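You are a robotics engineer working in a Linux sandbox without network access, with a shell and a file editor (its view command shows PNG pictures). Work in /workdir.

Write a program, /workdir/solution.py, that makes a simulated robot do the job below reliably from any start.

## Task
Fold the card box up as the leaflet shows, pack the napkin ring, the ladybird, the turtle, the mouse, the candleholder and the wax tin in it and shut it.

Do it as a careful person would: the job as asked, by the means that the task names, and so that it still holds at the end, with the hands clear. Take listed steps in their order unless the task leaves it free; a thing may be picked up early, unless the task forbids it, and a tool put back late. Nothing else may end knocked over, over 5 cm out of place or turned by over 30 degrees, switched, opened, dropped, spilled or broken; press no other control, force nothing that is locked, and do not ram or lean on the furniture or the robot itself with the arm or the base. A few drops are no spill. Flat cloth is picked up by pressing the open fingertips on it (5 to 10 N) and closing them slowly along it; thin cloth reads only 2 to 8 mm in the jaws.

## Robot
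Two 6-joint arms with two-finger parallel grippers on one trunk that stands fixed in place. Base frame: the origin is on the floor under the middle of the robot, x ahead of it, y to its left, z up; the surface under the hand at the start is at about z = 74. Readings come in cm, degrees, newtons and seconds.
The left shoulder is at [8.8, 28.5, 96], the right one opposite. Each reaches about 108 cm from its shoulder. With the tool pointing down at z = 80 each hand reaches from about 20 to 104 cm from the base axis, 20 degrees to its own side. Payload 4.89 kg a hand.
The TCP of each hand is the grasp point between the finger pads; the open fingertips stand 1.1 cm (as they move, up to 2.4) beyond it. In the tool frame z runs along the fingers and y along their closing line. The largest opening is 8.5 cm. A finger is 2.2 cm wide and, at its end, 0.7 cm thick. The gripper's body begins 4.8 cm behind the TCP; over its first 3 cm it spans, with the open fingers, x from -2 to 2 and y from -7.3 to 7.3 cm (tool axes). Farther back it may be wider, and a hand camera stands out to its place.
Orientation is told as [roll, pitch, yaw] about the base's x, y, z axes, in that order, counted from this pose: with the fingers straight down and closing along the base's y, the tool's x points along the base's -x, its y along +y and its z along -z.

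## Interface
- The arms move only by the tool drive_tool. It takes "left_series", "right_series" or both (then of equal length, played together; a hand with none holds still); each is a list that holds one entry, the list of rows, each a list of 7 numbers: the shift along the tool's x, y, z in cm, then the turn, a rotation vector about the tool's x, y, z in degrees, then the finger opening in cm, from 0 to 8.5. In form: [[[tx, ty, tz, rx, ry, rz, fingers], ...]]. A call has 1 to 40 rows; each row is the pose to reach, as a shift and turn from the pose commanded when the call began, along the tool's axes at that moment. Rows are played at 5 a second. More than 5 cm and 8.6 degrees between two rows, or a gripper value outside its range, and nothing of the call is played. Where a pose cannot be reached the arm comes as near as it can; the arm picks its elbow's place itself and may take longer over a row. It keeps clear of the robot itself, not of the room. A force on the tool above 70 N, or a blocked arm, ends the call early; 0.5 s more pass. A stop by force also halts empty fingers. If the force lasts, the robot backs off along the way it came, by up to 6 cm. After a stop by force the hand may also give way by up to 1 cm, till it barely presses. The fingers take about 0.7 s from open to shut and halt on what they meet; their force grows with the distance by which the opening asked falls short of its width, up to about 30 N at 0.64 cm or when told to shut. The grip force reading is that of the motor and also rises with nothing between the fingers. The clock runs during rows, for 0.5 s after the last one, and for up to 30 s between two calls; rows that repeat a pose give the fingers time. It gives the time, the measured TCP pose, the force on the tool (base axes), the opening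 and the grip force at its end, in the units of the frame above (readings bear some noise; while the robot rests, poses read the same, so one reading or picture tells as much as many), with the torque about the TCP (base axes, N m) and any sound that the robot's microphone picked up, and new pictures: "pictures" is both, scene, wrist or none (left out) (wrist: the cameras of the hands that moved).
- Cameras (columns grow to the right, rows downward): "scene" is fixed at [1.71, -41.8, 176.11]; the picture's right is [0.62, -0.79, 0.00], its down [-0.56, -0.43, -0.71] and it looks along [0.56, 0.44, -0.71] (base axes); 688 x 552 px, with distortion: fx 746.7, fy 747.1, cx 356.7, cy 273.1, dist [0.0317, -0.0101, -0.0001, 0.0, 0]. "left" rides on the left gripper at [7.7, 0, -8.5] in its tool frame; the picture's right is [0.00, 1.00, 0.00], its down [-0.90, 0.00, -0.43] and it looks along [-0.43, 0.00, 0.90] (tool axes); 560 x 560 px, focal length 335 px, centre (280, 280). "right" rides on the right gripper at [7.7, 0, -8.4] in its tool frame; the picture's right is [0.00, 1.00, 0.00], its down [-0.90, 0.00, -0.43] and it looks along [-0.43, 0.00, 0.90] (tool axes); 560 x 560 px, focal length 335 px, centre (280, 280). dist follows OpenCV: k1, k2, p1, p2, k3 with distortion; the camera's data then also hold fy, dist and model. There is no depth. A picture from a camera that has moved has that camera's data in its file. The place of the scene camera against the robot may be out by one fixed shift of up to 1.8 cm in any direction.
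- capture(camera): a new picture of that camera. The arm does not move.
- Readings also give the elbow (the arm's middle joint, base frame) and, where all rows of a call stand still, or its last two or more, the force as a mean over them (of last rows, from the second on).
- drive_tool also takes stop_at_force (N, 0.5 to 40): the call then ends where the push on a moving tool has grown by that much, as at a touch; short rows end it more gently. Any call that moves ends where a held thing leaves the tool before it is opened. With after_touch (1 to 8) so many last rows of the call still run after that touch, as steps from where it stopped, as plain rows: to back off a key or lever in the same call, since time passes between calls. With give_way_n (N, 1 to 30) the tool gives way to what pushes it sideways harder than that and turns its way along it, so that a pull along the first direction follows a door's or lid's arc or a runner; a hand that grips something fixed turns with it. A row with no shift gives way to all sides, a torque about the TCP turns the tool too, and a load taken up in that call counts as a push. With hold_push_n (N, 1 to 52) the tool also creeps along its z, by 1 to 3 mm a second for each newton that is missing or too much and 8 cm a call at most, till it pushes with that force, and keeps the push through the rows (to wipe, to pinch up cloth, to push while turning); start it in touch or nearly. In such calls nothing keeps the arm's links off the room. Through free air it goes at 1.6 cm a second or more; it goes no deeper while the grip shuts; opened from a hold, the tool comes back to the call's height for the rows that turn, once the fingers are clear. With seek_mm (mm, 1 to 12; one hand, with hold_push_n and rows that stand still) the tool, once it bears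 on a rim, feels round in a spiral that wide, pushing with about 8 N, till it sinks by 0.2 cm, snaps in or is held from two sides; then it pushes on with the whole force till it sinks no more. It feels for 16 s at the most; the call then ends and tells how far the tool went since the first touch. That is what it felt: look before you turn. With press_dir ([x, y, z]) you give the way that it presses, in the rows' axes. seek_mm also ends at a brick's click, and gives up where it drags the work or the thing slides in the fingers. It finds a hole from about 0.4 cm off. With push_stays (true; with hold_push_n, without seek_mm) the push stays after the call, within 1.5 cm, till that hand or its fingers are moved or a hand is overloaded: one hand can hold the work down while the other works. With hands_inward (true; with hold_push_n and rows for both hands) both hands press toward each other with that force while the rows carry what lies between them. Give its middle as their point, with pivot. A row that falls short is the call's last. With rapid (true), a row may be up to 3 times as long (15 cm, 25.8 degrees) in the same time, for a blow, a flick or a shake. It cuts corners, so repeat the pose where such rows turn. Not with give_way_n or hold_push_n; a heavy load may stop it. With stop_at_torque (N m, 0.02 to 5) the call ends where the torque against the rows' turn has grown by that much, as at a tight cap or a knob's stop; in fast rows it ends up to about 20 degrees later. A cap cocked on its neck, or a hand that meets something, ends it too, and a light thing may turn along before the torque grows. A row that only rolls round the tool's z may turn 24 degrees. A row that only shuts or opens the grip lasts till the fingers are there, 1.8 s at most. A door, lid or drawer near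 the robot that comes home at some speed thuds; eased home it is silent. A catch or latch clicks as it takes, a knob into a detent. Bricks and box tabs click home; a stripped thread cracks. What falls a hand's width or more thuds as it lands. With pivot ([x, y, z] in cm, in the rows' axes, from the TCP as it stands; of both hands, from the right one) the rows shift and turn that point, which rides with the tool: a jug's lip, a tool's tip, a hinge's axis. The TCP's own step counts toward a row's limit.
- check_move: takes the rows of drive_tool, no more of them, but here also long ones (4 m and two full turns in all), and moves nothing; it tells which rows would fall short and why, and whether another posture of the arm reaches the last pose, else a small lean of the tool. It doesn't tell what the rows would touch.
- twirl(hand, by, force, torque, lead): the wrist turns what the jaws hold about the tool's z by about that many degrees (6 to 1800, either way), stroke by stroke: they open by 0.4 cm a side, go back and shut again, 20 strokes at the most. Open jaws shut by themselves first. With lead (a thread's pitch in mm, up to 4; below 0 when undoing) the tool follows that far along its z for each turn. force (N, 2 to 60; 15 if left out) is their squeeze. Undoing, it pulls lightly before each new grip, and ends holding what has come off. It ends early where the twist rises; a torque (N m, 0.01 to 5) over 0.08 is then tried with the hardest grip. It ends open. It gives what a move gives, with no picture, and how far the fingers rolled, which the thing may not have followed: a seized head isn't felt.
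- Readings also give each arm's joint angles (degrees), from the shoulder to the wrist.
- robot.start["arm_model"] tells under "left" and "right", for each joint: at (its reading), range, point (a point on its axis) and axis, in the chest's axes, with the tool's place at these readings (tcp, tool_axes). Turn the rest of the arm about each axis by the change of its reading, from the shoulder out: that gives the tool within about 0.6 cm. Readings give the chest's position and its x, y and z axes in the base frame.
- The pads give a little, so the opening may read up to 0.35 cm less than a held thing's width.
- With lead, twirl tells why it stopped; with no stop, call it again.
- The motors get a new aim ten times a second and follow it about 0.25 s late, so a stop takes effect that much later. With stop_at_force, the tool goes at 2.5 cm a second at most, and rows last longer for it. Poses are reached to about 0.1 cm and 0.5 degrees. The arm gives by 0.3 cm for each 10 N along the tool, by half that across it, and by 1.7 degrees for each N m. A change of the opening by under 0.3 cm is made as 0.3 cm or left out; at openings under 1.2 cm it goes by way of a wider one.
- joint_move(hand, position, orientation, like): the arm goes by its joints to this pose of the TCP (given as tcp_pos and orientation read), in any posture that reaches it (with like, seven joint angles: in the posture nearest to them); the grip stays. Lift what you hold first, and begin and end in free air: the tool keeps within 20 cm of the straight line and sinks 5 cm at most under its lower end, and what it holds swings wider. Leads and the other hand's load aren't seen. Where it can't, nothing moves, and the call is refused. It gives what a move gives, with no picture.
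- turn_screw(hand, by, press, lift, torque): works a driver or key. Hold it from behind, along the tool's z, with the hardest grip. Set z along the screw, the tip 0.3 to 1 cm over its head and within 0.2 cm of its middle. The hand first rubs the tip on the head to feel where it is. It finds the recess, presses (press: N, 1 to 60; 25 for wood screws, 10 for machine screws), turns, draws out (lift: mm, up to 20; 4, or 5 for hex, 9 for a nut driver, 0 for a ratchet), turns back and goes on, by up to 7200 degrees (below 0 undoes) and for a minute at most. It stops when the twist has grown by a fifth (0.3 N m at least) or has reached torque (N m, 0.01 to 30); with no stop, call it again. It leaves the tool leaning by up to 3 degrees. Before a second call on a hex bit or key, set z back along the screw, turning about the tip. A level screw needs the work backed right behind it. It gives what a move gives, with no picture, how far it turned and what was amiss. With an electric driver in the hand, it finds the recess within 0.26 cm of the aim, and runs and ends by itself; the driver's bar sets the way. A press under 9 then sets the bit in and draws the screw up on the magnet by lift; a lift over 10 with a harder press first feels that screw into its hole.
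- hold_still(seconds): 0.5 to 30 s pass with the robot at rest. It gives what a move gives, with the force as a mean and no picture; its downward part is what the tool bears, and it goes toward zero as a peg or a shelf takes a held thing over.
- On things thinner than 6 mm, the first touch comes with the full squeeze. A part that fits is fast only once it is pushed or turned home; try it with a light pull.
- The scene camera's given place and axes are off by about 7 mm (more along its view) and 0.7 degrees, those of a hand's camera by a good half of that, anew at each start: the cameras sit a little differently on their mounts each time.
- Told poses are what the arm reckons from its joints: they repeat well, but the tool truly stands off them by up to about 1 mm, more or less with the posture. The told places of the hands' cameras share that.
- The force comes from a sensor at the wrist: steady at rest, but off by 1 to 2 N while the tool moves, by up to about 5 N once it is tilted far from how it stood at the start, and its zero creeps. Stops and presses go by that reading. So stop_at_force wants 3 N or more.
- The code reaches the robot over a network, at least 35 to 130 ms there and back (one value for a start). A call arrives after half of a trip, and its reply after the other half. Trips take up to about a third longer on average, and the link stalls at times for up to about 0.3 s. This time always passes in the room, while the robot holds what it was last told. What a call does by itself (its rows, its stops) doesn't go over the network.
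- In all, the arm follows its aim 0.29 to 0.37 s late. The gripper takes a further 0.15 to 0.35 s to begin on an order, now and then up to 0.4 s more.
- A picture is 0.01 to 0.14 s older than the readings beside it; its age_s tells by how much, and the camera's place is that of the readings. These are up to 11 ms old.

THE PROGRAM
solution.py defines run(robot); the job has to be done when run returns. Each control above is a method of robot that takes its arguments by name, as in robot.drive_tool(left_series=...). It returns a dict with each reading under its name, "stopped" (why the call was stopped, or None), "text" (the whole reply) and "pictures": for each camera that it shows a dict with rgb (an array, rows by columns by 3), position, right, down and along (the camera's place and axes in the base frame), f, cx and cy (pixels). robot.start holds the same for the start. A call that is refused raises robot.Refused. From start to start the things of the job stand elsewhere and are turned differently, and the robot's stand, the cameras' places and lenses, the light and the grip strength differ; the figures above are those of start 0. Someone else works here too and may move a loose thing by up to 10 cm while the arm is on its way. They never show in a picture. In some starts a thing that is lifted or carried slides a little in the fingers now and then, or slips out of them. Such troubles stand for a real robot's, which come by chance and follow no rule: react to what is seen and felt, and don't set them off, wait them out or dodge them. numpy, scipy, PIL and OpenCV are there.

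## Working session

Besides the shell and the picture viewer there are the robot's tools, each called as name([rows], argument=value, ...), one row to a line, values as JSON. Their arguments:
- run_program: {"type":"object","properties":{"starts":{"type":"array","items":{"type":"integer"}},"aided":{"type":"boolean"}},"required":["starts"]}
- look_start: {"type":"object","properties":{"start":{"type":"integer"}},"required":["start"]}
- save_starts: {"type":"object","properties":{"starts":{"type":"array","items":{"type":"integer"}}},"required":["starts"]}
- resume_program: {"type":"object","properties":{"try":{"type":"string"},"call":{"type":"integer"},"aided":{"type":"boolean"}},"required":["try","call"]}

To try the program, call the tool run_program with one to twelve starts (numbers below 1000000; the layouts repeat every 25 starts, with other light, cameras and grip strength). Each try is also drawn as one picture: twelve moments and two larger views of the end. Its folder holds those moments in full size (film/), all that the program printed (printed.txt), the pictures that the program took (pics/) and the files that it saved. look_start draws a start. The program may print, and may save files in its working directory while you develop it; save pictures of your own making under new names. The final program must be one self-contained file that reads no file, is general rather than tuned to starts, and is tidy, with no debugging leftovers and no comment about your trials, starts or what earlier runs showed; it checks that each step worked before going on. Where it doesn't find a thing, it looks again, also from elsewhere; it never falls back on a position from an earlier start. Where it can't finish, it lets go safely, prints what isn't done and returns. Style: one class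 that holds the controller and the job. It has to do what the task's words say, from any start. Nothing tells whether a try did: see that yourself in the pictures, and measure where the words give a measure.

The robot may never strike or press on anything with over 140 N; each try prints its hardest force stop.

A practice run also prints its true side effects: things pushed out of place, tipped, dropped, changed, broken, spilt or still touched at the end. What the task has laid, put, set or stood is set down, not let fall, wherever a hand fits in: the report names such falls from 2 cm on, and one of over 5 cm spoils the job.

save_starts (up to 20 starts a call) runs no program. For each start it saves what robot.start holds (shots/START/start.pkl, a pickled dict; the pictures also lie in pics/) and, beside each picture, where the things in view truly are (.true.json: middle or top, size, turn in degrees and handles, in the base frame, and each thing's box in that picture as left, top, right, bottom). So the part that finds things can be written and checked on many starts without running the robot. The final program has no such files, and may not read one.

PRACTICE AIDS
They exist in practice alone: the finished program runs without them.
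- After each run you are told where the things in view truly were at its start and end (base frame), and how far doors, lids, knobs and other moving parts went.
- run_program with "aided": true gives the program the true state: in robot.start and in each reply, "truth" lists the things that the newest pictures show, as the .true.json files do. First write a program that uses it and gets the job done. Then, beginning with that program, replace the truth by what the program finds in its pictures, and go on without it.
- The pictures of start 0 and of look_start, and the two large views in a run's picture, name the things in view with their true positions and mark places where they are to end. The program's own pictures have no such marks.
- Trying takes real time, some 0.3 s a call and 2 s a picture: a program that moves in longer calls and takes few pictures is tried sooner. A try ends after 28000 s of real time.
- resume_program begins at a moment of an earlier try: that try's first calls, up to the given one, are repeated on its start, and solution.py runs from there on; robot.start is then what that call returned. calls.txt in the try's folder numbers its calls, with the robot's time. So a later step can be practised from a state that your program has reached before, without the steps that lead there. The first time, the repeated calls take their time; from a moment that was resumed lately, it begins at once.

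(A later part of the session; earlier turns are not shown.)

```bash
cd /workdir && cat mk && cat src/a_head.py src/b_motion.py
```

```text
#!/bin/bash
# ./mk            final program
# ./mk dev VERBOSE STOP [rundir call]
cd /workdir; cat src/[a-g]_*.py > solution.py
if [ "$1" = dev ]; then
  R=None; [ -n "$4" ] && R="('$4', $5)"
  printf "\nVERBOSE = ${2:-0}\nSTOP = \"${3}\"\nRESUME = $R\nTRIES = ${TRIES:-6}\n" >> solution.py; cat src/dev.py >> solution.py
fi
[ -n "$EXP" ] && cat $EXP >> solution.py
python3 -m py_compile solution.py && wc -l solution.py
"""Folds a flat mailer box, packs six small things in it and shuts the lid.

Units are cm, degrees, newtons and seconds. The box frame has its origin on the table under the
middle of the box floor, v toward the lid, u across it (away from the robot) and z up. A hand's
pose is seven numbers: TCP x, y, z, yaw, the lean of its body toward x and y, and the opening.
A step that does not go as planned raises RuntimeError and is tried again after a fresh look.
"""
import re
from contextlib import suppress
from functools import partial

import cv2
import numpy as np
from scipy import ndimage
from scipy.optimize import least_squares
from scipy.spatial.distance import cdist
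from scipy.spatial.transform import Rotation

HANDS = ("left", "right")
UP = np.array([0.0, 0.0, 1.0])
TOOL_DOWN = np.diag([-1.0, 1.0, -1.0])
TRIES = 6
OPEN = 8.5
REACH = 80.6  # longest span from shoulder to wrist that is used
CARD = 0.3
WALL = 5.15  # height of the rolled front wall

# Panel: parent, a point of its hinge, the way from the hinge to its free edge, its flat outline.
PANELS = {
    "floor": (None, None, None, [(-9.15, -8.65), (9.15, -8.65), (9.15, 8.65), (-9.15, 8.65)]),
    "front": ("floor", (0, -8.65), (0, -1), [(-9.2, -8.65), (9.2, -8.65), (9.2, -13.47), (-9.2, -13.47)]),
    "rim": ("front", (0, -13.47), (0, -1), [(-8.95, -13.47), (8.95, -13.47), (8.95, -14.16), (-8.95, -14.16)]),
    "inner": ("rim", (0, -14.16), (0, -1), [
        (-8.95, -14.16), (-8.6, -18.9), (-6.6, -18.9), (-6.6, -19.2), (-3.2, -19.2), (-3.2, -18.9),
        (3.2, -18.9), (3.2, -19.2), (6.6, -19.2), (6.6, -18.9), (8.6, -18.9), (8.95, -14.16)]),
    "back": ("floor", (0, 8.65), (0, 1), [(-9.2, 8.65), (9.2, 8.65), (9.2, 13.47), (-9.2, 13.47)]),
    "lid": ("back", (0, 13.47), (0, 1), [(-8.7, 13.47), (8.7, 13.47), (8.7, 29.76), (-8.7, 29.76)]),
    "flap": ("lid", (0, 29.76), (0, 1), [(-8.28, 29.76), (8.28, 29.76), (7.1, 33.75), (-7.1, 33.75)]),
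}
SIDES = {"near": -1, "far": 1}
for side, sign in SIDES.items():
    for part, parent, hinge, way, corners in (
        ("side", "floor", (9.15, 0), (1, 0), [(9.15, -8.32), (13.98, -8.32), (13.98, 8.32), (9.15, 8.32)]),
        ("front ear", side + " side", (0, -8.32), (0, -1),
         [(9.5, -8.32), (9.5, -14.42), (12.8, -14.42), (13.8, -12.4), (13.8, -8.32)]),
        ("back ear", side + " side", (0, 8.32), (0, 1),
         [(9.5, 8.32), (9.5, 13.85), (12.8, 13.85), (13.8, 11.8), (13.8, 8.32)]),
        ("wing", "lid", (8.7, 0), (1, 0), [(8.7, 14.0), (9.4, 14.1), (10.2, 14.6), (11.1, 15.5), (11.9, 16.8),
                                           (12.75, 18.3), (12.75, 27.5), (8.7, 29.13)]),
    ):
        PANELS[f"{side} {part}"] = (parent, (hinge[0] * sign, hinge[1]), (way[0] * sign, way[1]),
                                    [(u * sign, v) for u, v in corners])

# Things in packing order. Seen from above each is a shape of one colour with the half axes "body",
# between the heights "levels". "size" is its whole length and its gripped width. "slot" is its
# place in the box: u, v and the yaw of its long axis.
THINGS = {
    "napkin ring": dict(colour="polished", shape="ring", body=(2.15, 2.15), levels=[2.0], size=(4.3, 4.1),
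                        slot=(5.6, -2.7, 0)),
    "ladybird": dict(colour="red", shape="oval", body=(2.3, 1.5), levels=[0.9], size=(5.8, 3.0),
                     slot=(-4.6, 4.3, 90)),
    "turtle": dict(colour="lime", shape="oval", body=(2.5, 1.6), levels=[0.9], size=(5.9, 3.3),
                   slot=(0.9, 3.6, 90)),
    "mouse": dict(colour="silver", shape="oval", body=(2.25, 1.45), levels=[1.0], size=(5.9, 3.1),
                  slot=(-0.4, -3.4, 90)),
    "candleholder": dict(colour="brass", shape="hexagon", body=(2.1, 2.1), levels=[0.1, 1.9], size=(4.2, 3.6),
                         slot=(5.5, 3.4, 0)),
    "wax tin": dict(colour="blue", shape="disc", body=(2.2, 2.2), levels=[0.1, 1.9], size=(4.4, 4.4),
                    slot=(-5.4, -2.7, 0)),
}

# What each stage of the work needs, in the box frame. Rectangles (half width, first v, last v) give
# the box's "body" and what must be "clear" of other things. "rests" must lie over the table. The
# flap edge "brink" must not lie just at the table's edge. "keys" are the hands' farthest poses
# (hand, u, v, z, yaw, lean, toward).
STAGES = {
    "tray": dict(body=[(14.2, -14.6, 29.5), (9.1, -19.4, 34)],
                 clear=[(14.6, -15, 34.5), (9.6, -20, 0), (18, -1, 6), (3, -23.5, 0)],
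                 rests=[(-8.2, -9), (0, -22), (16.5, 2.5), (0, 27)], brink=(-14, 2.5),
                 keys=[("left", 15.9, 2.5, 0, -90, 0, 0), ("right", 0, -5, 5, 0, 0, 0),
                       ("right", 13, -11, 1, 0, 18, -150)]),
    "lid": dict(body=[(9.6, -9.1, 14), (13, 14, 34)],
                clear=[(12.3, -12, 12), (17, 12, 38)],
                rests=[(-8.2, -9), (-7, 29), (15.5, 23.5), (0, 35.5)], brink=(-12.75, 23.5),
                keys=[("left", 14.7, 23.5, 0, -90, 0, 0), ("right", 2, 19, 0.6, 0, 35, -90),
                      ("right", 5.5, 3.4, 0.8, 0, 4, -145)]),
}


def spin(vector):
    """The rotation matrix of a rotation vector in degrees."""
    return cv2.Rodrigues(np.radians(np.asarray(vector, float)))[0]


def unit(degrees):
    return np.array([np.cos(np.radians(degrees)), np.sin(np.radians(degrees))])


def bearing(vector):
    return float(np.degrees(np.arctan2(vector[1], vector[0])))


def wrap(degrees, period=360):
    return (degrees + period / 2) % period - period / 2


def to_world(place, points):
    """Plane points given in the frame of place (x, y, yaw), in the base frame."""
    c, s = unit(place[2])
    return np.asarray(points, float) @ np.array([[c, s], [-s, c]]) + place[:2]


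def to_local(place, points):
    c, s = unit(place[2])
    return (np.asarray(points, float) - place[:2]) @ np.array([[c, -s], [s, c]])


def gap(points, half_x, half_y):
    """Signed distances of points from a rectangle round the origin."""
    beyond = np.abs(points) - [half_x, half_y]
    return np.linalg.norm(np.maximum(beyond, 0), axis=-1) + np.minimum(beyond.max(-1), 0)


def sample(image, pixels):
    pixels = pixels.astype(np.float32)
    return cv2.remap(image.astype(np.float32), pixels[..., 0], pixels[..., 1], cv2.INTER_LINEAR)


def filled(mask):
    """A mask with each of its patches grown to its convex hull."""
    result = np.zeros(mask.shape, np.uint8)
    for contour in cv2.findContours(mask.astype(np.uint8), cv2.RETR_EXTERNAL, cv2.CHAIN_APPROX_SIMPLE)[0]:
        cv2.fillConvexPoly(result, cv2.convexHull(contour), 1)
    return result > 0


def attitude(pose):
    """The tool's axes at a pose."""
    return spin([-pose[5], pose[4], 0]) @ spin(UP * pose[3]) @ TOOL_DOWN


def finger_reach(jaw):
    """How far the fingertips stand beyond the TCP at an opening."""
    return np.interp(jaw, [0, 2, 4, 6, 7.5, OPEN], [2.42, 2.38, 2.2, 1.86, 1.46, 1.1])


def fingertip(pose):
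    return pose[:3] + attitude(pose)[:, 2] * finger_reach(pose[6])


def posed(tip, yaw=0, lean=(0, 0), jaw=0, across=0):
    """The pose that has at tip the point of the fingertips `across` along their closing line."""
    pose = np.r_[0.0, 0.0, 0.0, yaw, lean, jaw]
    pose[:3] = tip - attitude(pose) @ [0, across, finger_reach(jaw)]
    return pose


def shifted(pose, by):
    return pose + np.r_[by, 0, 0, 0, 0]


def opened(pose, jaw):
    return np.r_[pose[:6], jaw]


class BoxPacker:
    """The controller of both arms and the job."""

    def __init__(self, robot):
        self.robot = robot
        self.reply = robot.start
        self.arms = robot.start["arm_model"]
        self.aim = {hand: self.measured(hand, 0) for hand in HANDS}
        self.zero = {hand: np.zeros(3) for hand in HANDS}
        self.mount = {hand: np.zeros(6) for hand in HANDS}
        self.cast = dict.fromkeys(HANDS, (-0.29, -0.22))  # the table's green as each camera shows it
        self.sounds = ""
        self.carried = None  # the hand that holds a thing, the thing, and the pose at which it took it
        self.table = 74.0
        self.outline = None  # the table top's least and greatest x and y
        self.clutter = self.tall = np.zeros((0, 2))
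        self.box = np.zeros(3)  # x, y, yaw
        self.fold = dict.fromkeys(PANELS, 0.0)
        self.stage = None
        self.attempt = 0  # how often the present step has gone wrong
        self.things = {}  # name: x, y, yaw
        self.dropped = {}  # name: last known place of a thing that has slipped out and may lie any way up
        self.packed = []

    # ------------------------------------------------------------------ arms

    def measured(self, hand, near_yaw):
        axes = Rotation.from_euler("xyz", self.reply[hand + "_orientation"], degrees=True).as_matrix() @ TOOL_DOWN
        back = -axes[:, 2]
        lean = unit(bearing(back)) * np.degrees(np.arctan2(np.hypot(*back[:2]), back[2]))
        yaw = bearing(-spin([lean[1], -lean[0], 0]) @ axes[:, 0])
        width = np.clip(self.reply[hand + "_width"], 0, OPEN)
        return np.r_[self.reply[hand + "_tcp_pos"], near_yaw + wrap(yaw - near_yaw), lean, width]

    def tare(self, hand):
        self.zero[hand] = np.array(self.reply[hand + "_force"], float)

    def force(self, hand):
        return np.array(self.reply[hand + "_force"], float) - self.zero[hand]

    def give(self, hand, force):
        """How far the arm, as it stands, yields to a force on the tool."""
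        arm, angles = self.arms[hand], self.reply[hand + "_joint angles"]
        axes, origin, lines = np.eye(3), np.zeros(3), []
        for joint in (0, 1, 3, 4, 5, 6):
            axis, point = np.array(arm["axis"][joint]), np.array(arm["point"][joint])
            lines.append((axes @ axis, axes @ point + origin))
            turn = spin(axis * (angles[joint] - arm["at"][joint]))
            origin, axes = origin + axes @ (point - turn @ point), axes @ turn
        tcp = axes @ arm["tcp"] + origin
        levers = np.array([np.cross(axis, tcp - point) for axis, point in lines]).T / 100
        along = attitude(self.aim[hand])[:, 2]
        joints = (levers * [0.036, 0.033, 0.025, 0.16, 0.15, 0.15]) @ levers.T
        return (joints + 0.0158 * np.eye(3) + 0.013 * np.outer(along, along)) @ force

    def shoulder(self, hand):
        return np.add(self.arms[hand]["point"][0], self.reply["chest position"])

    def wrist(self, hand, pose):
        """The wrist's joints, from the tool to the forearm, and its roll at a pose."""
        axes = attitude(pose)
        last = pose[:3] - 24.21 * axes[:, 2]
        way = (last - self.shoulder(hand))[:2]
        offset = 13.4 if hand == "right" else -13.4
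        heading = bearing(way) - np.degrees(np.arcsin(offset / np.linalg.norm(way)))
        normal = np.r_[unit(heading + 90), 0]
        link = np.cross(axes[:, 2], normal)
        link /= np.linalg.norm(link)
        plain = pose[3] - heading
        return [last, last - 10 * link, last - 10 * link - offset * normal], plain + wrap(bearing(-link @ axes) - plain)

    def posture(self, hand, pose):
        """The span from shoulder to forearm's end and the wrist's roll that a pose takes."""
        joints, roll = self.wrist(hand, pose)
        return np.linalg.norm(joints[-1] - self.shoulder(hand)), roll

    def reaches(self, hand, pose, spare=0.0):
        span, roll = self.posture(hand, pose)
        return span <= REACH - spare and abs(roll) <= 171

    def leaned(self, hand, pose, spare=0.0):
        """The pose, leaned about the fingertips toward the shoulder as far as the reach asks for."""
        tip = fingertip(pose)
        home = unit(bearing(self.shoulder(hand) - tip))
        for extra in range(50):
            trial = posed(tip, pose[3], pose[4:6] + home * extra, pose[6])
            if self.posture(hand, trial)[0] <= REACH - spare:
                break
        return trial

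    def drive(self, hands, rows, **options):
        """One call of drive_tool. Gives the reason if it was stopped."""
        series = {}
        for i, hand in enumerate(hands):
            axes = attitude(self.aim[hand])
            series[hand + "_series"] = [[[
                *(axes.T @ (pose[:3] - self.aim[hand][:3])).tolist(),
                *Rotation.from_matrix(axes.T @ attitude(pose)).as_rotvec(degrees=True).tolist(),
                float(np.clip(pose[6], 0, OPEN))] for pose in rows[:, i]]]
        self.reply = self.robot.drive_tool(**series, pictures="none", **options)
        self.sounds += "".join(line for line in self.reply["text"].splitlines() if line.startswith("heard"))
        stopped = self.reply["stopped"]
        for hand in HANDS:
            if hand in hands:
                self.aim[hand] = rows[-1, hands.index(hand)].copy()
            reached = self.measured(hand, self.aim[hand][3])
            slack = 0.9 + 0.05 * np.linalg.norm(self.reply[hand + "_force"])
            short = hand in hands and np.linalg.norm(reached[:3] - self.aim[hand][:3]) > slack
            if short or self.reply["stopped"]:  # a stop resets what both hands are told
                self.aim[hand][:6] = reached[:6]
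                stopped = stopped or f"the {hand} hand fell short"
        return stopped

    def play(self, paths, step=4.0, swing=7.5, guard=None):
        """Moves hands together through lists of poses. With guard, tells whether a touch ended it."""
        hands = list(paths)
        still = {hand: pose.copy() for hand, pose in self.aim.items() if hand not in hands}
        marks = np.array([[self.aim[hand], *paths[hand]] for hand in hands]).swapaxes(0, 1)
        rows = []
        for start, end in zip(marks, marks[1:]):
            change = end - start
            length = np.linalg.norm(change[:, :3], axis=1).max() / step
            angle = (np.abs(change[:, 3]) + np.linalg.norm(change[:, 4:6], axis=1)).max() / swing
            rows.extend(np.linspace(start, end, int(max(length, angle, 0.5) + 0.999) + 1)[1:])
        rows = np.array(rows)
        while len(rows):
            stopped = self.drive(hands, rows[:40], **({"stop_at_force": guard} if guard else {}))
            if not stopped:
                rows = rows[40:]
            elif "left the tool" in stopped and not self.carried:
                # Open fingers that come off the card can be taken for losing a held thing.
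                rows = rows[min(int((re.findall(r"row (\d+)", stopped) or [40])[0]), len(rows)) - 1:]
                rest = {hand: [pose] * len(rows) for hand, pose in still.items()}
                return self.play({**rest, **dict(zip(hands, rows.swapaxes(0, 1)))}, step, swing, guard)
            elif guard and "left the tool" not in stopped and "fell short" not in stopped:
                return True
            else:
                raise RuntimeError(stopped)
        return False

    def go(self, hand, *poses, **options):
        return self.play({hand: poses}, **options)

    def grip(self, hand, jaw):
        self.go(hand, *[opened(self.aim[hand], jaw)] * 4)
        return self.reply[hand + "_width"]

    def wait(self, seconds):
        self.reply = self.robot.hold_still(seconds=seconds)

    def raised(self, hand, pose, height):
        """The pose with the fingertips at least this high over the table."""
        return self.leaned(hand, shifted(pose, UP * max(0, self.table + height - fingertip(pose)[2])))

    def ascent(self, hand, height):
        """Poses that first take a hand's push off, so that nothing is dragged, and then raise it."""
        slack = np.r_[self.reply[hand + "_tcp_pos"], self.aim[hand][3:]]
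        return [slack, self.raised(hand, slack, height)]

    def travel(self, hand, goal, height=9.0):
        """Goes up, across at a safe height and down to the goal."""
        ascent, last = self.ascent(hand, height), self.raised(hand, goal, height)
        between = [self.leaned(hand, pose) for pose in np.linspace(ascent[-1], last, 4)[1:-1]]
        self.go(hand, *ascent, *between, last, goal, goal)
        self.aim[hand][:3] = self.reply[hand + "_tcp_pos"]  # rows are relative, so small errors would add up

    def park(self, hand):
        spot = np.r_[self.shoulder(hand)[:2] + (54, 14 if hand == "left" else 6), self.table + 24]
        self.travel(hand, posed(spot, jaw=OPEN), 16)

    def at(self, u, v, z, yaw=0, lean=0, toward=0, jaw=0, across=0, box=None):
        """A pose given in the box frame; the hand's body leans toward that bearing."""
        box = self.box if box is None else box
        tip = np.r_[to_world(box, (u, v)), self.table + z]
        return posed(tip, yaw + box[2], lean * unit(toward + box[2]), jaw, across)

    def along(self, u, v, z):
        """A direction or force given in the box frame."""
        return spin(UP * self.box[2]) @ [u, v, z]

    def approach(self, hand, contact, height=9.0):
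        """Brings the fingers' lowest corner to just over the height of contact. Gives the touching pose."""
        axes = attitude(contact)
        contact = shifted(contact, UP * (1.1 * abs(axes[2, 0]) + (0.65 + contact[6] / 2) * abs(axes[2, 1])))
        self.travel(hand, self.raised(hand, contact, fingertip(contact)[2] - self.table + 6), height)
        if self.go(hand, shifted(contact, UP * 0.6), guard=6):
            raise RuntimeError("something is under the fingers")
        self.tare(hand)
        return contact

    def press(self, hand, contact, push, against=(0, 0)):
        """Presses the box down, braced against the sideways push that the other hand will give."""
        self.go(hand, contact, shifted(contact, -self.give(hand, self.along(*against, push))), step=0.4)
        if self.force(hand)[2] < 0.55 * push:
            raise RuntimeError("the holding hand does not bear on the box")

    def hold(self, hand, contact, push=33, against=(0, 0), height=9.0):
        self.press(hand, self.approach(hand, contact, height), push, against)
```

```bash
cd /workdir && cat src/b_motion.py | tail -n +1 | wc -l; cat src/c_vision.py
```

```text
199
    # ------------------------------------------------------------------ pictures

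    def snap(self, hand):
        """Takes a picture with a hand's camera (fingers open) and sorts its pixels by colour."""
        return self.sorted_view(hand, self.robot.capture(camera=hand)["pictures"][hand])

    def sorted_view(self, hand, picture):
        rgb = cv2.GaussianBlur(picture["rgb"].astype(np.float32), (0, 0), 0.7) + 2
        logs = np.log(cv2.GaussianBlur(rgb, (0, 0), 1.2))
        hue = logs[..., ::2] - logs[..., 1:2]
        seen = np.zeros(hue.shape[:2], bool)
        seen[2:322, 2:-2] = seen[2:470, 185:375] = True  # what the fingers leave free
        lit = seen & (logs.max(2) > np.log(25))
        greens = hue[lit & (abs(hue[..., 0] + 0.29) < 0.21) & (abs(hue[..., 1] + 0.22) < 0.25)]
        if len(greens) > 8000:
            for radius in (0.3, 0.1, 0.05):
                self.cast[hand] = np.median(greens[np.linalg.norm(greens - self.cast[hand], axis=1) < radius], axis=0)
        cast = self.cast[hand]
        red, blue = np.moveaxis(hue - cast, 2, 0)
        colours = dict(
            table=np.hypot(red, blue) < 0.13,
            card=np.hypot(red - 0.49, (blue + 0.15) * 0.9) < 0.17,
            silver=(abs(red - 0.24) < 0.15) & (abs(blue - 0.16) < 0.12),
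            brass=filled(((blue < -0.36) & (red > 0.14) | (rgb[..., :2].min(2) > 240)) & lit),
            lime=(blue < -0.25) & (red < 0.12),
            blue=filled((blue > 0.27) & (red < 0.22) & lit),
            red=(red > 0.75) & (blue > -0.25))
        colours["brass"] &= ~colours["lime"]
        colours["polished"] = colours["silver"] & (rgb[..., 2] > 1.1 * cv2.blur(rgb[..., 2], (15, 15)))
        return dict({name: mask & lit for name, mask in colours.items()}, hand=hand, seen=seen,
                    warmth=rgb[..., 0] - np.exp(cast[0] - cast[1] + 0.34) * rgb[..., 2],
                    position=np.array(picture["position"], float), focal=picture["f"],
                    axes=np.array([picture["right"], picture["down"], picture["along"]], float).T,
                    centre=np.array([picture["cx"], picture["cy"]]) - 0.5)

    def view_from(self, hand, pose, height=16):
        self.travel(hand, self.leaned(hand, opened(pose, OPEN)), height)
        self.go(hand, self.aim[hand])
        return self.snap(hand)

    def project(self, view, points, mounts=None):
        mount = (mounts or self.mount)[view["hand"]]
        local = (points - view["position"] - view["axes"] @ mount[:3]) @ view["axes"] @ spin(mount[3:])
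        return view["centre"] + view["focal"] * local[..., :2] / np.maximum(local[..., 2:], 1)

    def grid(self, z, step, low=(40, -70), high=(125, 85)):
        x, y = np.meshgrid(np.arange(low[0], high[0], step), np.arange(low[1], high[1], step), indexing="ij")
        return np.dstack([x, y, np.full(x.shape, self.table + z)])

    def overhead(self, views, colour, grid):
        """Where any of the views shows a colour, drawn on a level grid."""
        return np.max([sample(view[colour], self.project(view, grid)) for view in views], axis=0)

    # ------------------------------------------------------------------ seeing the box

    def frames(self, box, fold, table=None):
        """For each panel the rotation and shift that take its flat outline to the base frame."""
        frames = {}
        for name, (parent, hinge, way, _) in PANELS.items():
            if parent is None:
                frames[name] = spin(UP * box[2]), np.r_[box[:2], (table or self.table) + CARD / 2]
            else:
                axes, origin = frames[parent]
                turn, point = spin(np.array([way[1], -way[0], 0]) * fold[name]), np.r_[hinge, 0.0]
                frames[name] = axes @ turn, origin + axes @ (point - turn @ point)
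        return frames

    @staticmethod
    def faces(frames):
        return [np.array([(u, v, z) for u, v in PANELS[name][3]]) @ axes.T + origin
                for name, (axes, origin) in frames.items() for z in (-CARD / 2, CARD / 2)]

    def silhouette(self, view, frames):
        mask = np.zeros(view["seen"].shape, np.uint8)
        for face in self.faces(frames):
            cv2.fillPoly(mask, [np.round(self.project(view, face) * 16).astype(np.int32)], 1, shift=4)
        return mask

    def match_edges(self, view, frames, span):
        """Pairs points of the model's silhouette with card edges up to span pixels away.

        Gives the pairs of each panel and the number of points that the picture contradicts.
        """
        mask = self.silhouette(view, frames)
        ground = view["table"] | view["silver"]
        steps = np.arange(-span - 3, span + 3.1, 0.5)
        pairs, clashes = [], 0
        for name, (axes, origin) in frames.items():
            corners = np.array([(u, v, 0.0) for u, v in PANELS[name][3]])
            edges = [(a, b - a, np.linalg.norm(b - a)) for a, b in zip(corners, np.roll(corners, -1, 0))]
            marks = [(a + way * t / length, way / length) for a, way, length in edges if length > 1
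                     for t in np.linspace(0.45, length - 0.45, int(length / 0.7))]
            points, ways = map(np.array, zip(*marks))
            world = points @ axes.T + origin
            pixels = self.project(view, world)
            tangents = self.project(view, world + 0.1 * ways @ axes.T) - pixels
            normals = tangents[:, ::-1] * [1, -1] / (np.linalg.norm(tangents, axis=1, keepdims=True) + 1e-9)

            def profile(image, offsets):
                return sample(image, pixels[:, None] + normals[:, None] * np.array(offsets)[:, None])

            normals *= np.where(np.diff(profile(mask, [-5, 5])) > 0, -1, 1)
            outward = ((self.project(view, world + 0.1 * axes[:, 2]) - pixels) * normals).sum(1)
            points[:, 2] = np.sign(outward) * CARD / 2
            pixels = self.project(view, points @ axes.T + origin)
            usable = ((profile(mask, [1.8, 5, 8]).max(1) < 0.5) & (profile(mask, [-2, -5]).min(1) > 0.5)
                      & (profile(view["seen"], [-6, 6]).min(1) > 0.99))
            warmth, card, bare = (profile(image, steps) for image in (view["warmth"], view["card"], ground))
            crossing = (warmth[:, 6:-7] > 0) & (warmth[:, 7:-6] <= 0) & (card[:, :-13] > 0.5) & (bare[:, 13:] > 0.5)
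            hit = usable & crossing.any(1)
            index = np.where(crossing, abs(steps[6:-7]), np.inf).argmin(1)[:, None] + 6
            before, after = np.take_along_axis(warmth, index, 1), np.take_along_axis(warmth, index + 1, 1)
            offsets = steps[index] + 0.5 * before / np.maximum(before - after, 1e-6)
            pairs.append((name, points[hit], (pixels + normals * offsets)[hit], normals[hit]))
            wrong = (profile(view["table"], [-5, -3]).min(1) > 0.5) | (profile(view["card"], [3, 5]).min(1) > 0.5)
            clashes += int((usable & ~hit & wrong).sum())
        return pairs, clashes

    def fit_box(self, views, spans=(8, 4, 3), unsure=(), table_spread=None):
        """Fits the box's place and its folds to the views; with table_spread also cameras and table."""
        names = [name for name in PANELS if abs(self.fold[name]) > 5 or name in unsure]
        prior = np.r_[self.box, [self.fold[name] for name in names]]
        spread = np.r_[50, 50, 200, [12 if name in unsure else 2 for name in names]]
        if table_spread:
            prior, spread = np.r_[prior, np.zeros(12), self.table], np.r_[spread, np.full(12, 0.3), table_spread]

        def unpack(x):
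            fold = {**self.fold, **dict(zip(names, x[3:]))}
            mounts = dict(zip(HANDS, x[-13:-1].reshape(2, 6))) if table_spread else self.mount
            return fold, mounts, self.frames(x[:3], fold, x[-1] if table_spread else None)

        def misses(x):
            _, mounts, frames = unpack(x)
            result = []
            for view, (pairs, _) in zip(views, matches):
                world = np.vstack([points @ frames[name][0].T + frames[name][1] for name, points, _, _ in pairs])
                pixels, normals = (np.vstack([pair[i] for pair in pairs]) for i in (2, 3))
                result.append(((self.project(view, world, mounts) - pixels) * normals).sum(1))
            return np.concatenate(result)

        x = prior
        for span in spans:
            _, self.mount, frames = unpack(x)
            matches = [self.match_edges(view, frames, span) for view in views]
            x = least_squares(lambda x: np.r_[misses(x), 2 * (x - prior) / spread], x, loss="soft_l1").x
        errors = np.abs(misses(x))
        good = int((errors < 2.2).sum())
        bad = len(errors) - good + sum(clashes for _, clashes in matches)
        if good < 30 or bad > 0.25 * good:
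            raise RuntimeError("the box does not look as expected")
        self.box, (self.fold, self.mount, _) = x[:3], unpack(x)
        if table_spread:
            self.table = x[-1]

    def guess_folds(self, views, names, options):
        """Sets folds to the angles, of the options given, that explain the views; the first are expected."""
        def mismatch(angles):
            frames = self.frames(self.box, {**self.fold, **dict(zip(names, angles))})
            return sum(np.where(self.silhouette(view, frames), view["table"] | view["silver"], view["card"]).sum()
                       for view in views) - 150 * (angles is options[0])
        self.fold.update(zip(names, map(float, min(options, key=mismatch))))

    def search_box(self, views):
        """Finds the box anywhere on the table."""
        step, half = 0.5, 72
        grid = self.grid(CARD, step)
        evidence = np.pad(self.overhead(views, "card", grid) - self.overhead(views, "table", grid), half)
        best = -np.inf
        for yaw in range(-180, 180, 3):
            shape = np.zeros((2 * half + 1,) * 2, np.float32)
            for face in self.faces(self.frames((0, 0, yaw), self.fold)):
                cv2.fillPoly(shape, [np.round(face[:, 1::-1] / step + half).astype(np.int32)], 1)
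            scores = cv2.matchTemplate(evidence, 2 * shape - cv2.dilate(shape, np.ones((7, 7))), cv2.TM_CCORR)
            if scores.max() > best:
                best = scores.max()
                self.box = np.r_[grid[np.unravel_index(scores.argmax(), scores.shape)][:2], yaw]

    def inspect(self, hand, u, v, yaw, expect=None, height=23):
        """Looks at the box from above and refits it. expect: the panels just folded and their angles."""
        view = self.view_from(hand, self.at(u, v, height, yaw, jaw=OPEN), 9)
        for name, angle in (expect or {}).items():
            others = range(-40 if name.endswith("ear") else 0, 111, 10)
            self.guess_folds([view], [name], [[option] for option in (angle, *others)])
        self.fit_box([view], unsure=expect or ())
        return view

    # ------------------------------------------------------------------ seeing the table and the things

    def find(self, name, view, near=None, within=3.0, floor=0.0):
        """The best match of a thing in a view, anywhere or near a point: its score and (x, y, yaw)."""
        thing = THINGS[name]
        (length, width), shape = thing["body"], thing["shape"]
        step = 0.25 if near is None else 0.1
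        bounds = () if near is None else (near[:2] - within - 3.6, near[:2] + within + 3.6)
        grids = [self.grid(floor + level, step, *bounds) for level in thing["levels"]]
        own = np.min([self.overhead([view], thing["colour"], grid) for grid in grids], axis=0)
        crowded = 1 - np.max([self.overhead([view], "table", grid) + self.overhead([view], "card", grid)
                              for grid in grids], axis=0)
        if shape == "ring" and near is not None:  # from close by its rim is thin
            own = cv2.dilate(own, np.ones((3, 3)))
        half = int(3.6 / step)
        offsets = np.moveaxis(np.mgrid[-half:half + 1, -half:half + 1], 0, 2) * step
        centres = grids[0][half:-half, half:-half, :2]
        taken = np.zeros(centres.shape[:2])
        for other, place in self.things.items():
            if other != name:
                taken += np.linalg.norm(centres - place[:2], axis=2) < 2.0

        def mean(image, weights):
            return cv2.matchTemplate(image, (weights / weights.sum()).astype(np.float32), cv2.TM_CCORR)

        best = -np.inf, None
        for yaw in np.arange(0, {"oval": 180, "hexagon": 60}.get(shape, 1), 15 if near is None else 3):
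            x, y = np.moveaxis(to_local((0, 0, yaw), offsets), 2, 0)
            radius = np.hypot(x * width / length, y)
            if shape == "hexagon":
                radius *= np.cos(np.radians(wrap(np.degrees(np.arctan2(y, x)) - 90, 60))) / np.cos(np.pi / 6)
            body = np.clip((width - radius) / step + 0.5, 0, 1)
            scores = -taken - 0.5 * mean(own, abs(radius - width - 0.5) < 0.5)
            scores -= 0.7 * mean(crowded, abs(radius - width - 0.75) < 0.25)
            if shape == "ring":
                body *= np.clip((radius - width + 0.45) / step + 0.5, 0, 1)
                scores -= mean(own, radius < 0.6 * width)
            scores += mean(own, body)
            if scores.max() > best[0]:
                best = scores.max(), np.r_[centres[np.unravel_index(scores.argmax(), scores.shape)], yaw]
        if best[0] < 0.55 and name in self.dropped:
            region = (self.dropped[name], 20) if near is None else (near, within)
            return max([best, *self.lumps(name, view, *region, floor)], key=lambda match: match[0])
        return best

    def lumps(self, name, view, near, within, floor):
        """Matches for a thing that has tumbled: patches of its size that are nothing else that is known."""
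        step = 0.15
        grid = self.grid(floor + 1.0, step, near[:2] - within - 4, near[:2] + within + 4)
        seen, table, card = (self.overhead([view], colour, grid) for colour in ("seen", "table", "card"))
        labels, count = ndimage.label(ndimage.binary_opening(seen - table - card > 0.5, np.ones((5, 5))))
        others = self.thing_points(self.things.keys() - {name})
        for points in (grid[labels == label][:, :2] for label in range(1, count + 1)):
            middle = points.mean(0)
            spreads, axes = np.linalg.eigh(np.cov(points.T))
            width, length = 4 * np.sqrt(spreads)
            if (1.3 < width < 5.5 and 3.4 < length < 7.5 and np.abs(middle - near[:2]).max() < within
                    and np.linalg.norm(others - middle, axis=1).min(initial=9) > 1.0):
                yield 0.7 - 0.005 * np.linalg.norm(middle - near[:2]), np.r_[middle, bearing(axes[:, 1])]

    def find_things(self, views):
        """Finds the things that are not packed; one that is not seen is forgotten."""
        self.dropped = {name: self.things.get(name, place) for name, place in self.dropped.items()}
        self.things = {name: self.things[name] for name in self.packed}
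        # The mouse's grey is the least telling colour, so it is matched when the rest is known.
        for name in sorted(THINGS.keys() - self.things.keys(), key=lambda n: (n == "mouse", n in self.dropped, n)):
            found = [self.find(name, view) for view in views]
            middle = np.median([place[:2] for place in self.things.values()] or [self.box[:2]], axis=0)
            score, place = max(found, key=lambda match: match[0] - 0.004 * np.linalg.norm(match[1][:2] - middle))
            if score > 0.55:
                self.things[name] = place
                if self.fold["inner"] > 80 and self.floor_under(place):
                    self.packed.append(name)

    def map_table(self, views):
        """Notes the table top's outline and whatever else stands on it."""
        step = 0.5
        grid = self.grid(0, step)
        frames = self.frames(self.box, self.fold)
        for view in views:
            view["beside"] = view["seen"] & (cv2.dilate(self.silhouette(view, frames), np.ones((13, 13))) == 0)
        bare = self.overhead(views, "table", grid) > 0.5
        top = grid[ndimage.binary_dilation(ndimage.binary_erosion(bare, np.ones((7, 7))), np.ones((9, 9)))][:, :2]
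        self.outline = np.array([top.min(0), top.max(0)])
        covered = (self.overhead(views, "beside", grid) > 0.99) & ~bare & (self.inside_table(grid[..., :2]) > 2)
        for place in self.things.values():
            covered &= np.linalg.norm(grid[..., :2] - place[:2], axis=2) > 3.6
        covered = ndimage.binary_opening(covered, np.ones((3, 3)))
        labels, _ = ndimage.label(covered)
        large = covered & (np.bincount(labels.ravel())[labels] * step ** 2 > 250)
        self.clutter = grid[::2, ::2, :2][covered[::2, ::2]]
        self.tall = grid[::2, ::2, :2][large[::2, ::2]]

    def inside_table(self, points):
        """How far points lie inside the table's edges."""
        return -gap(points - self.outline.mean(0), *np.ptp(self.outline, axis=0) / 2)

    def high_views(self, aside=0.0):
        """Pictures of the whole table from both hands; from other places if a step keeps going wrong."""
        for hand in HANDS:
            self.go(hand, *self.ascent(hand, 16))
        views = []
        aside += (0, 0, 6, -6)[self.attempt % 4]
        for x, lean in ((80, -12), (66, 0)):
            goals = {hand: posed(np.r_[x, y + aside, self.table + 37], lean=(lean, 0), jaw=OPEN)
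                     for hand, y in zip(HANDS, (24, -18))}
            self.play({hand: [self.leaned(hand, goal)] * 2 for hand, goal in goals.items()})
            views += [self.snap(hand) for hand in HANDS]
        return views

    def survey(self):
        """Finds the box, the things and the free table anew."""
        views = self.high_views()
        try:
            self.fit_box(views)
        except RuntimeError:
            self.search_box(views)
            self.fit_box(views, (14, 8, 4, 3))
        self.find_things(views)
        for aside in (-12, 10):
            if len(self.things) < len(THINGS):
                views += self.high_views(aside)
                self.find_things(views)
        self.map_table(views)

    def calibrate(self):
        """Fits the cameras' mounts to the flat blank and feels for the table's height."""
        views = self.high_views()
        self.search_box(views)
        self.fit_box(views, (14, 8, 4, 3), table_spread=2.0)
        x, y = min(self.box[0], 76), self.box[1]
        for hand, other, stops in (("right", "left", ((-16, 0), (-12, 80))), ("left", "right", ((8, -75), (4, 70)))):
            self.park(other)
            for aside, yaw in stops:
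                views.append(self.view_from(hand, posed(np.r_[x - 2, y + aside, self.table + 24], yaw, jaw=OPEN)))
        self.fit_box(views, table_spread=2.0)
        over = self.leaned("left", posed(np.r_[self.box[:2], self.table + 2]))
        self.travel("left", over)
        if not self.go("left", shifted(over, -3.5 * UP), step=0.15, guard=4):
            raise RuntimeError("the table is not felt")
        self.table = fingertip(self.measured("left", 0))[2] - CARD
        views.append(self.view_from("left", posed(np.r_[x, y + 4, self.table + 26], jaw=OPEN)))
        self.fit_box(views, table_spread=0.01)
```

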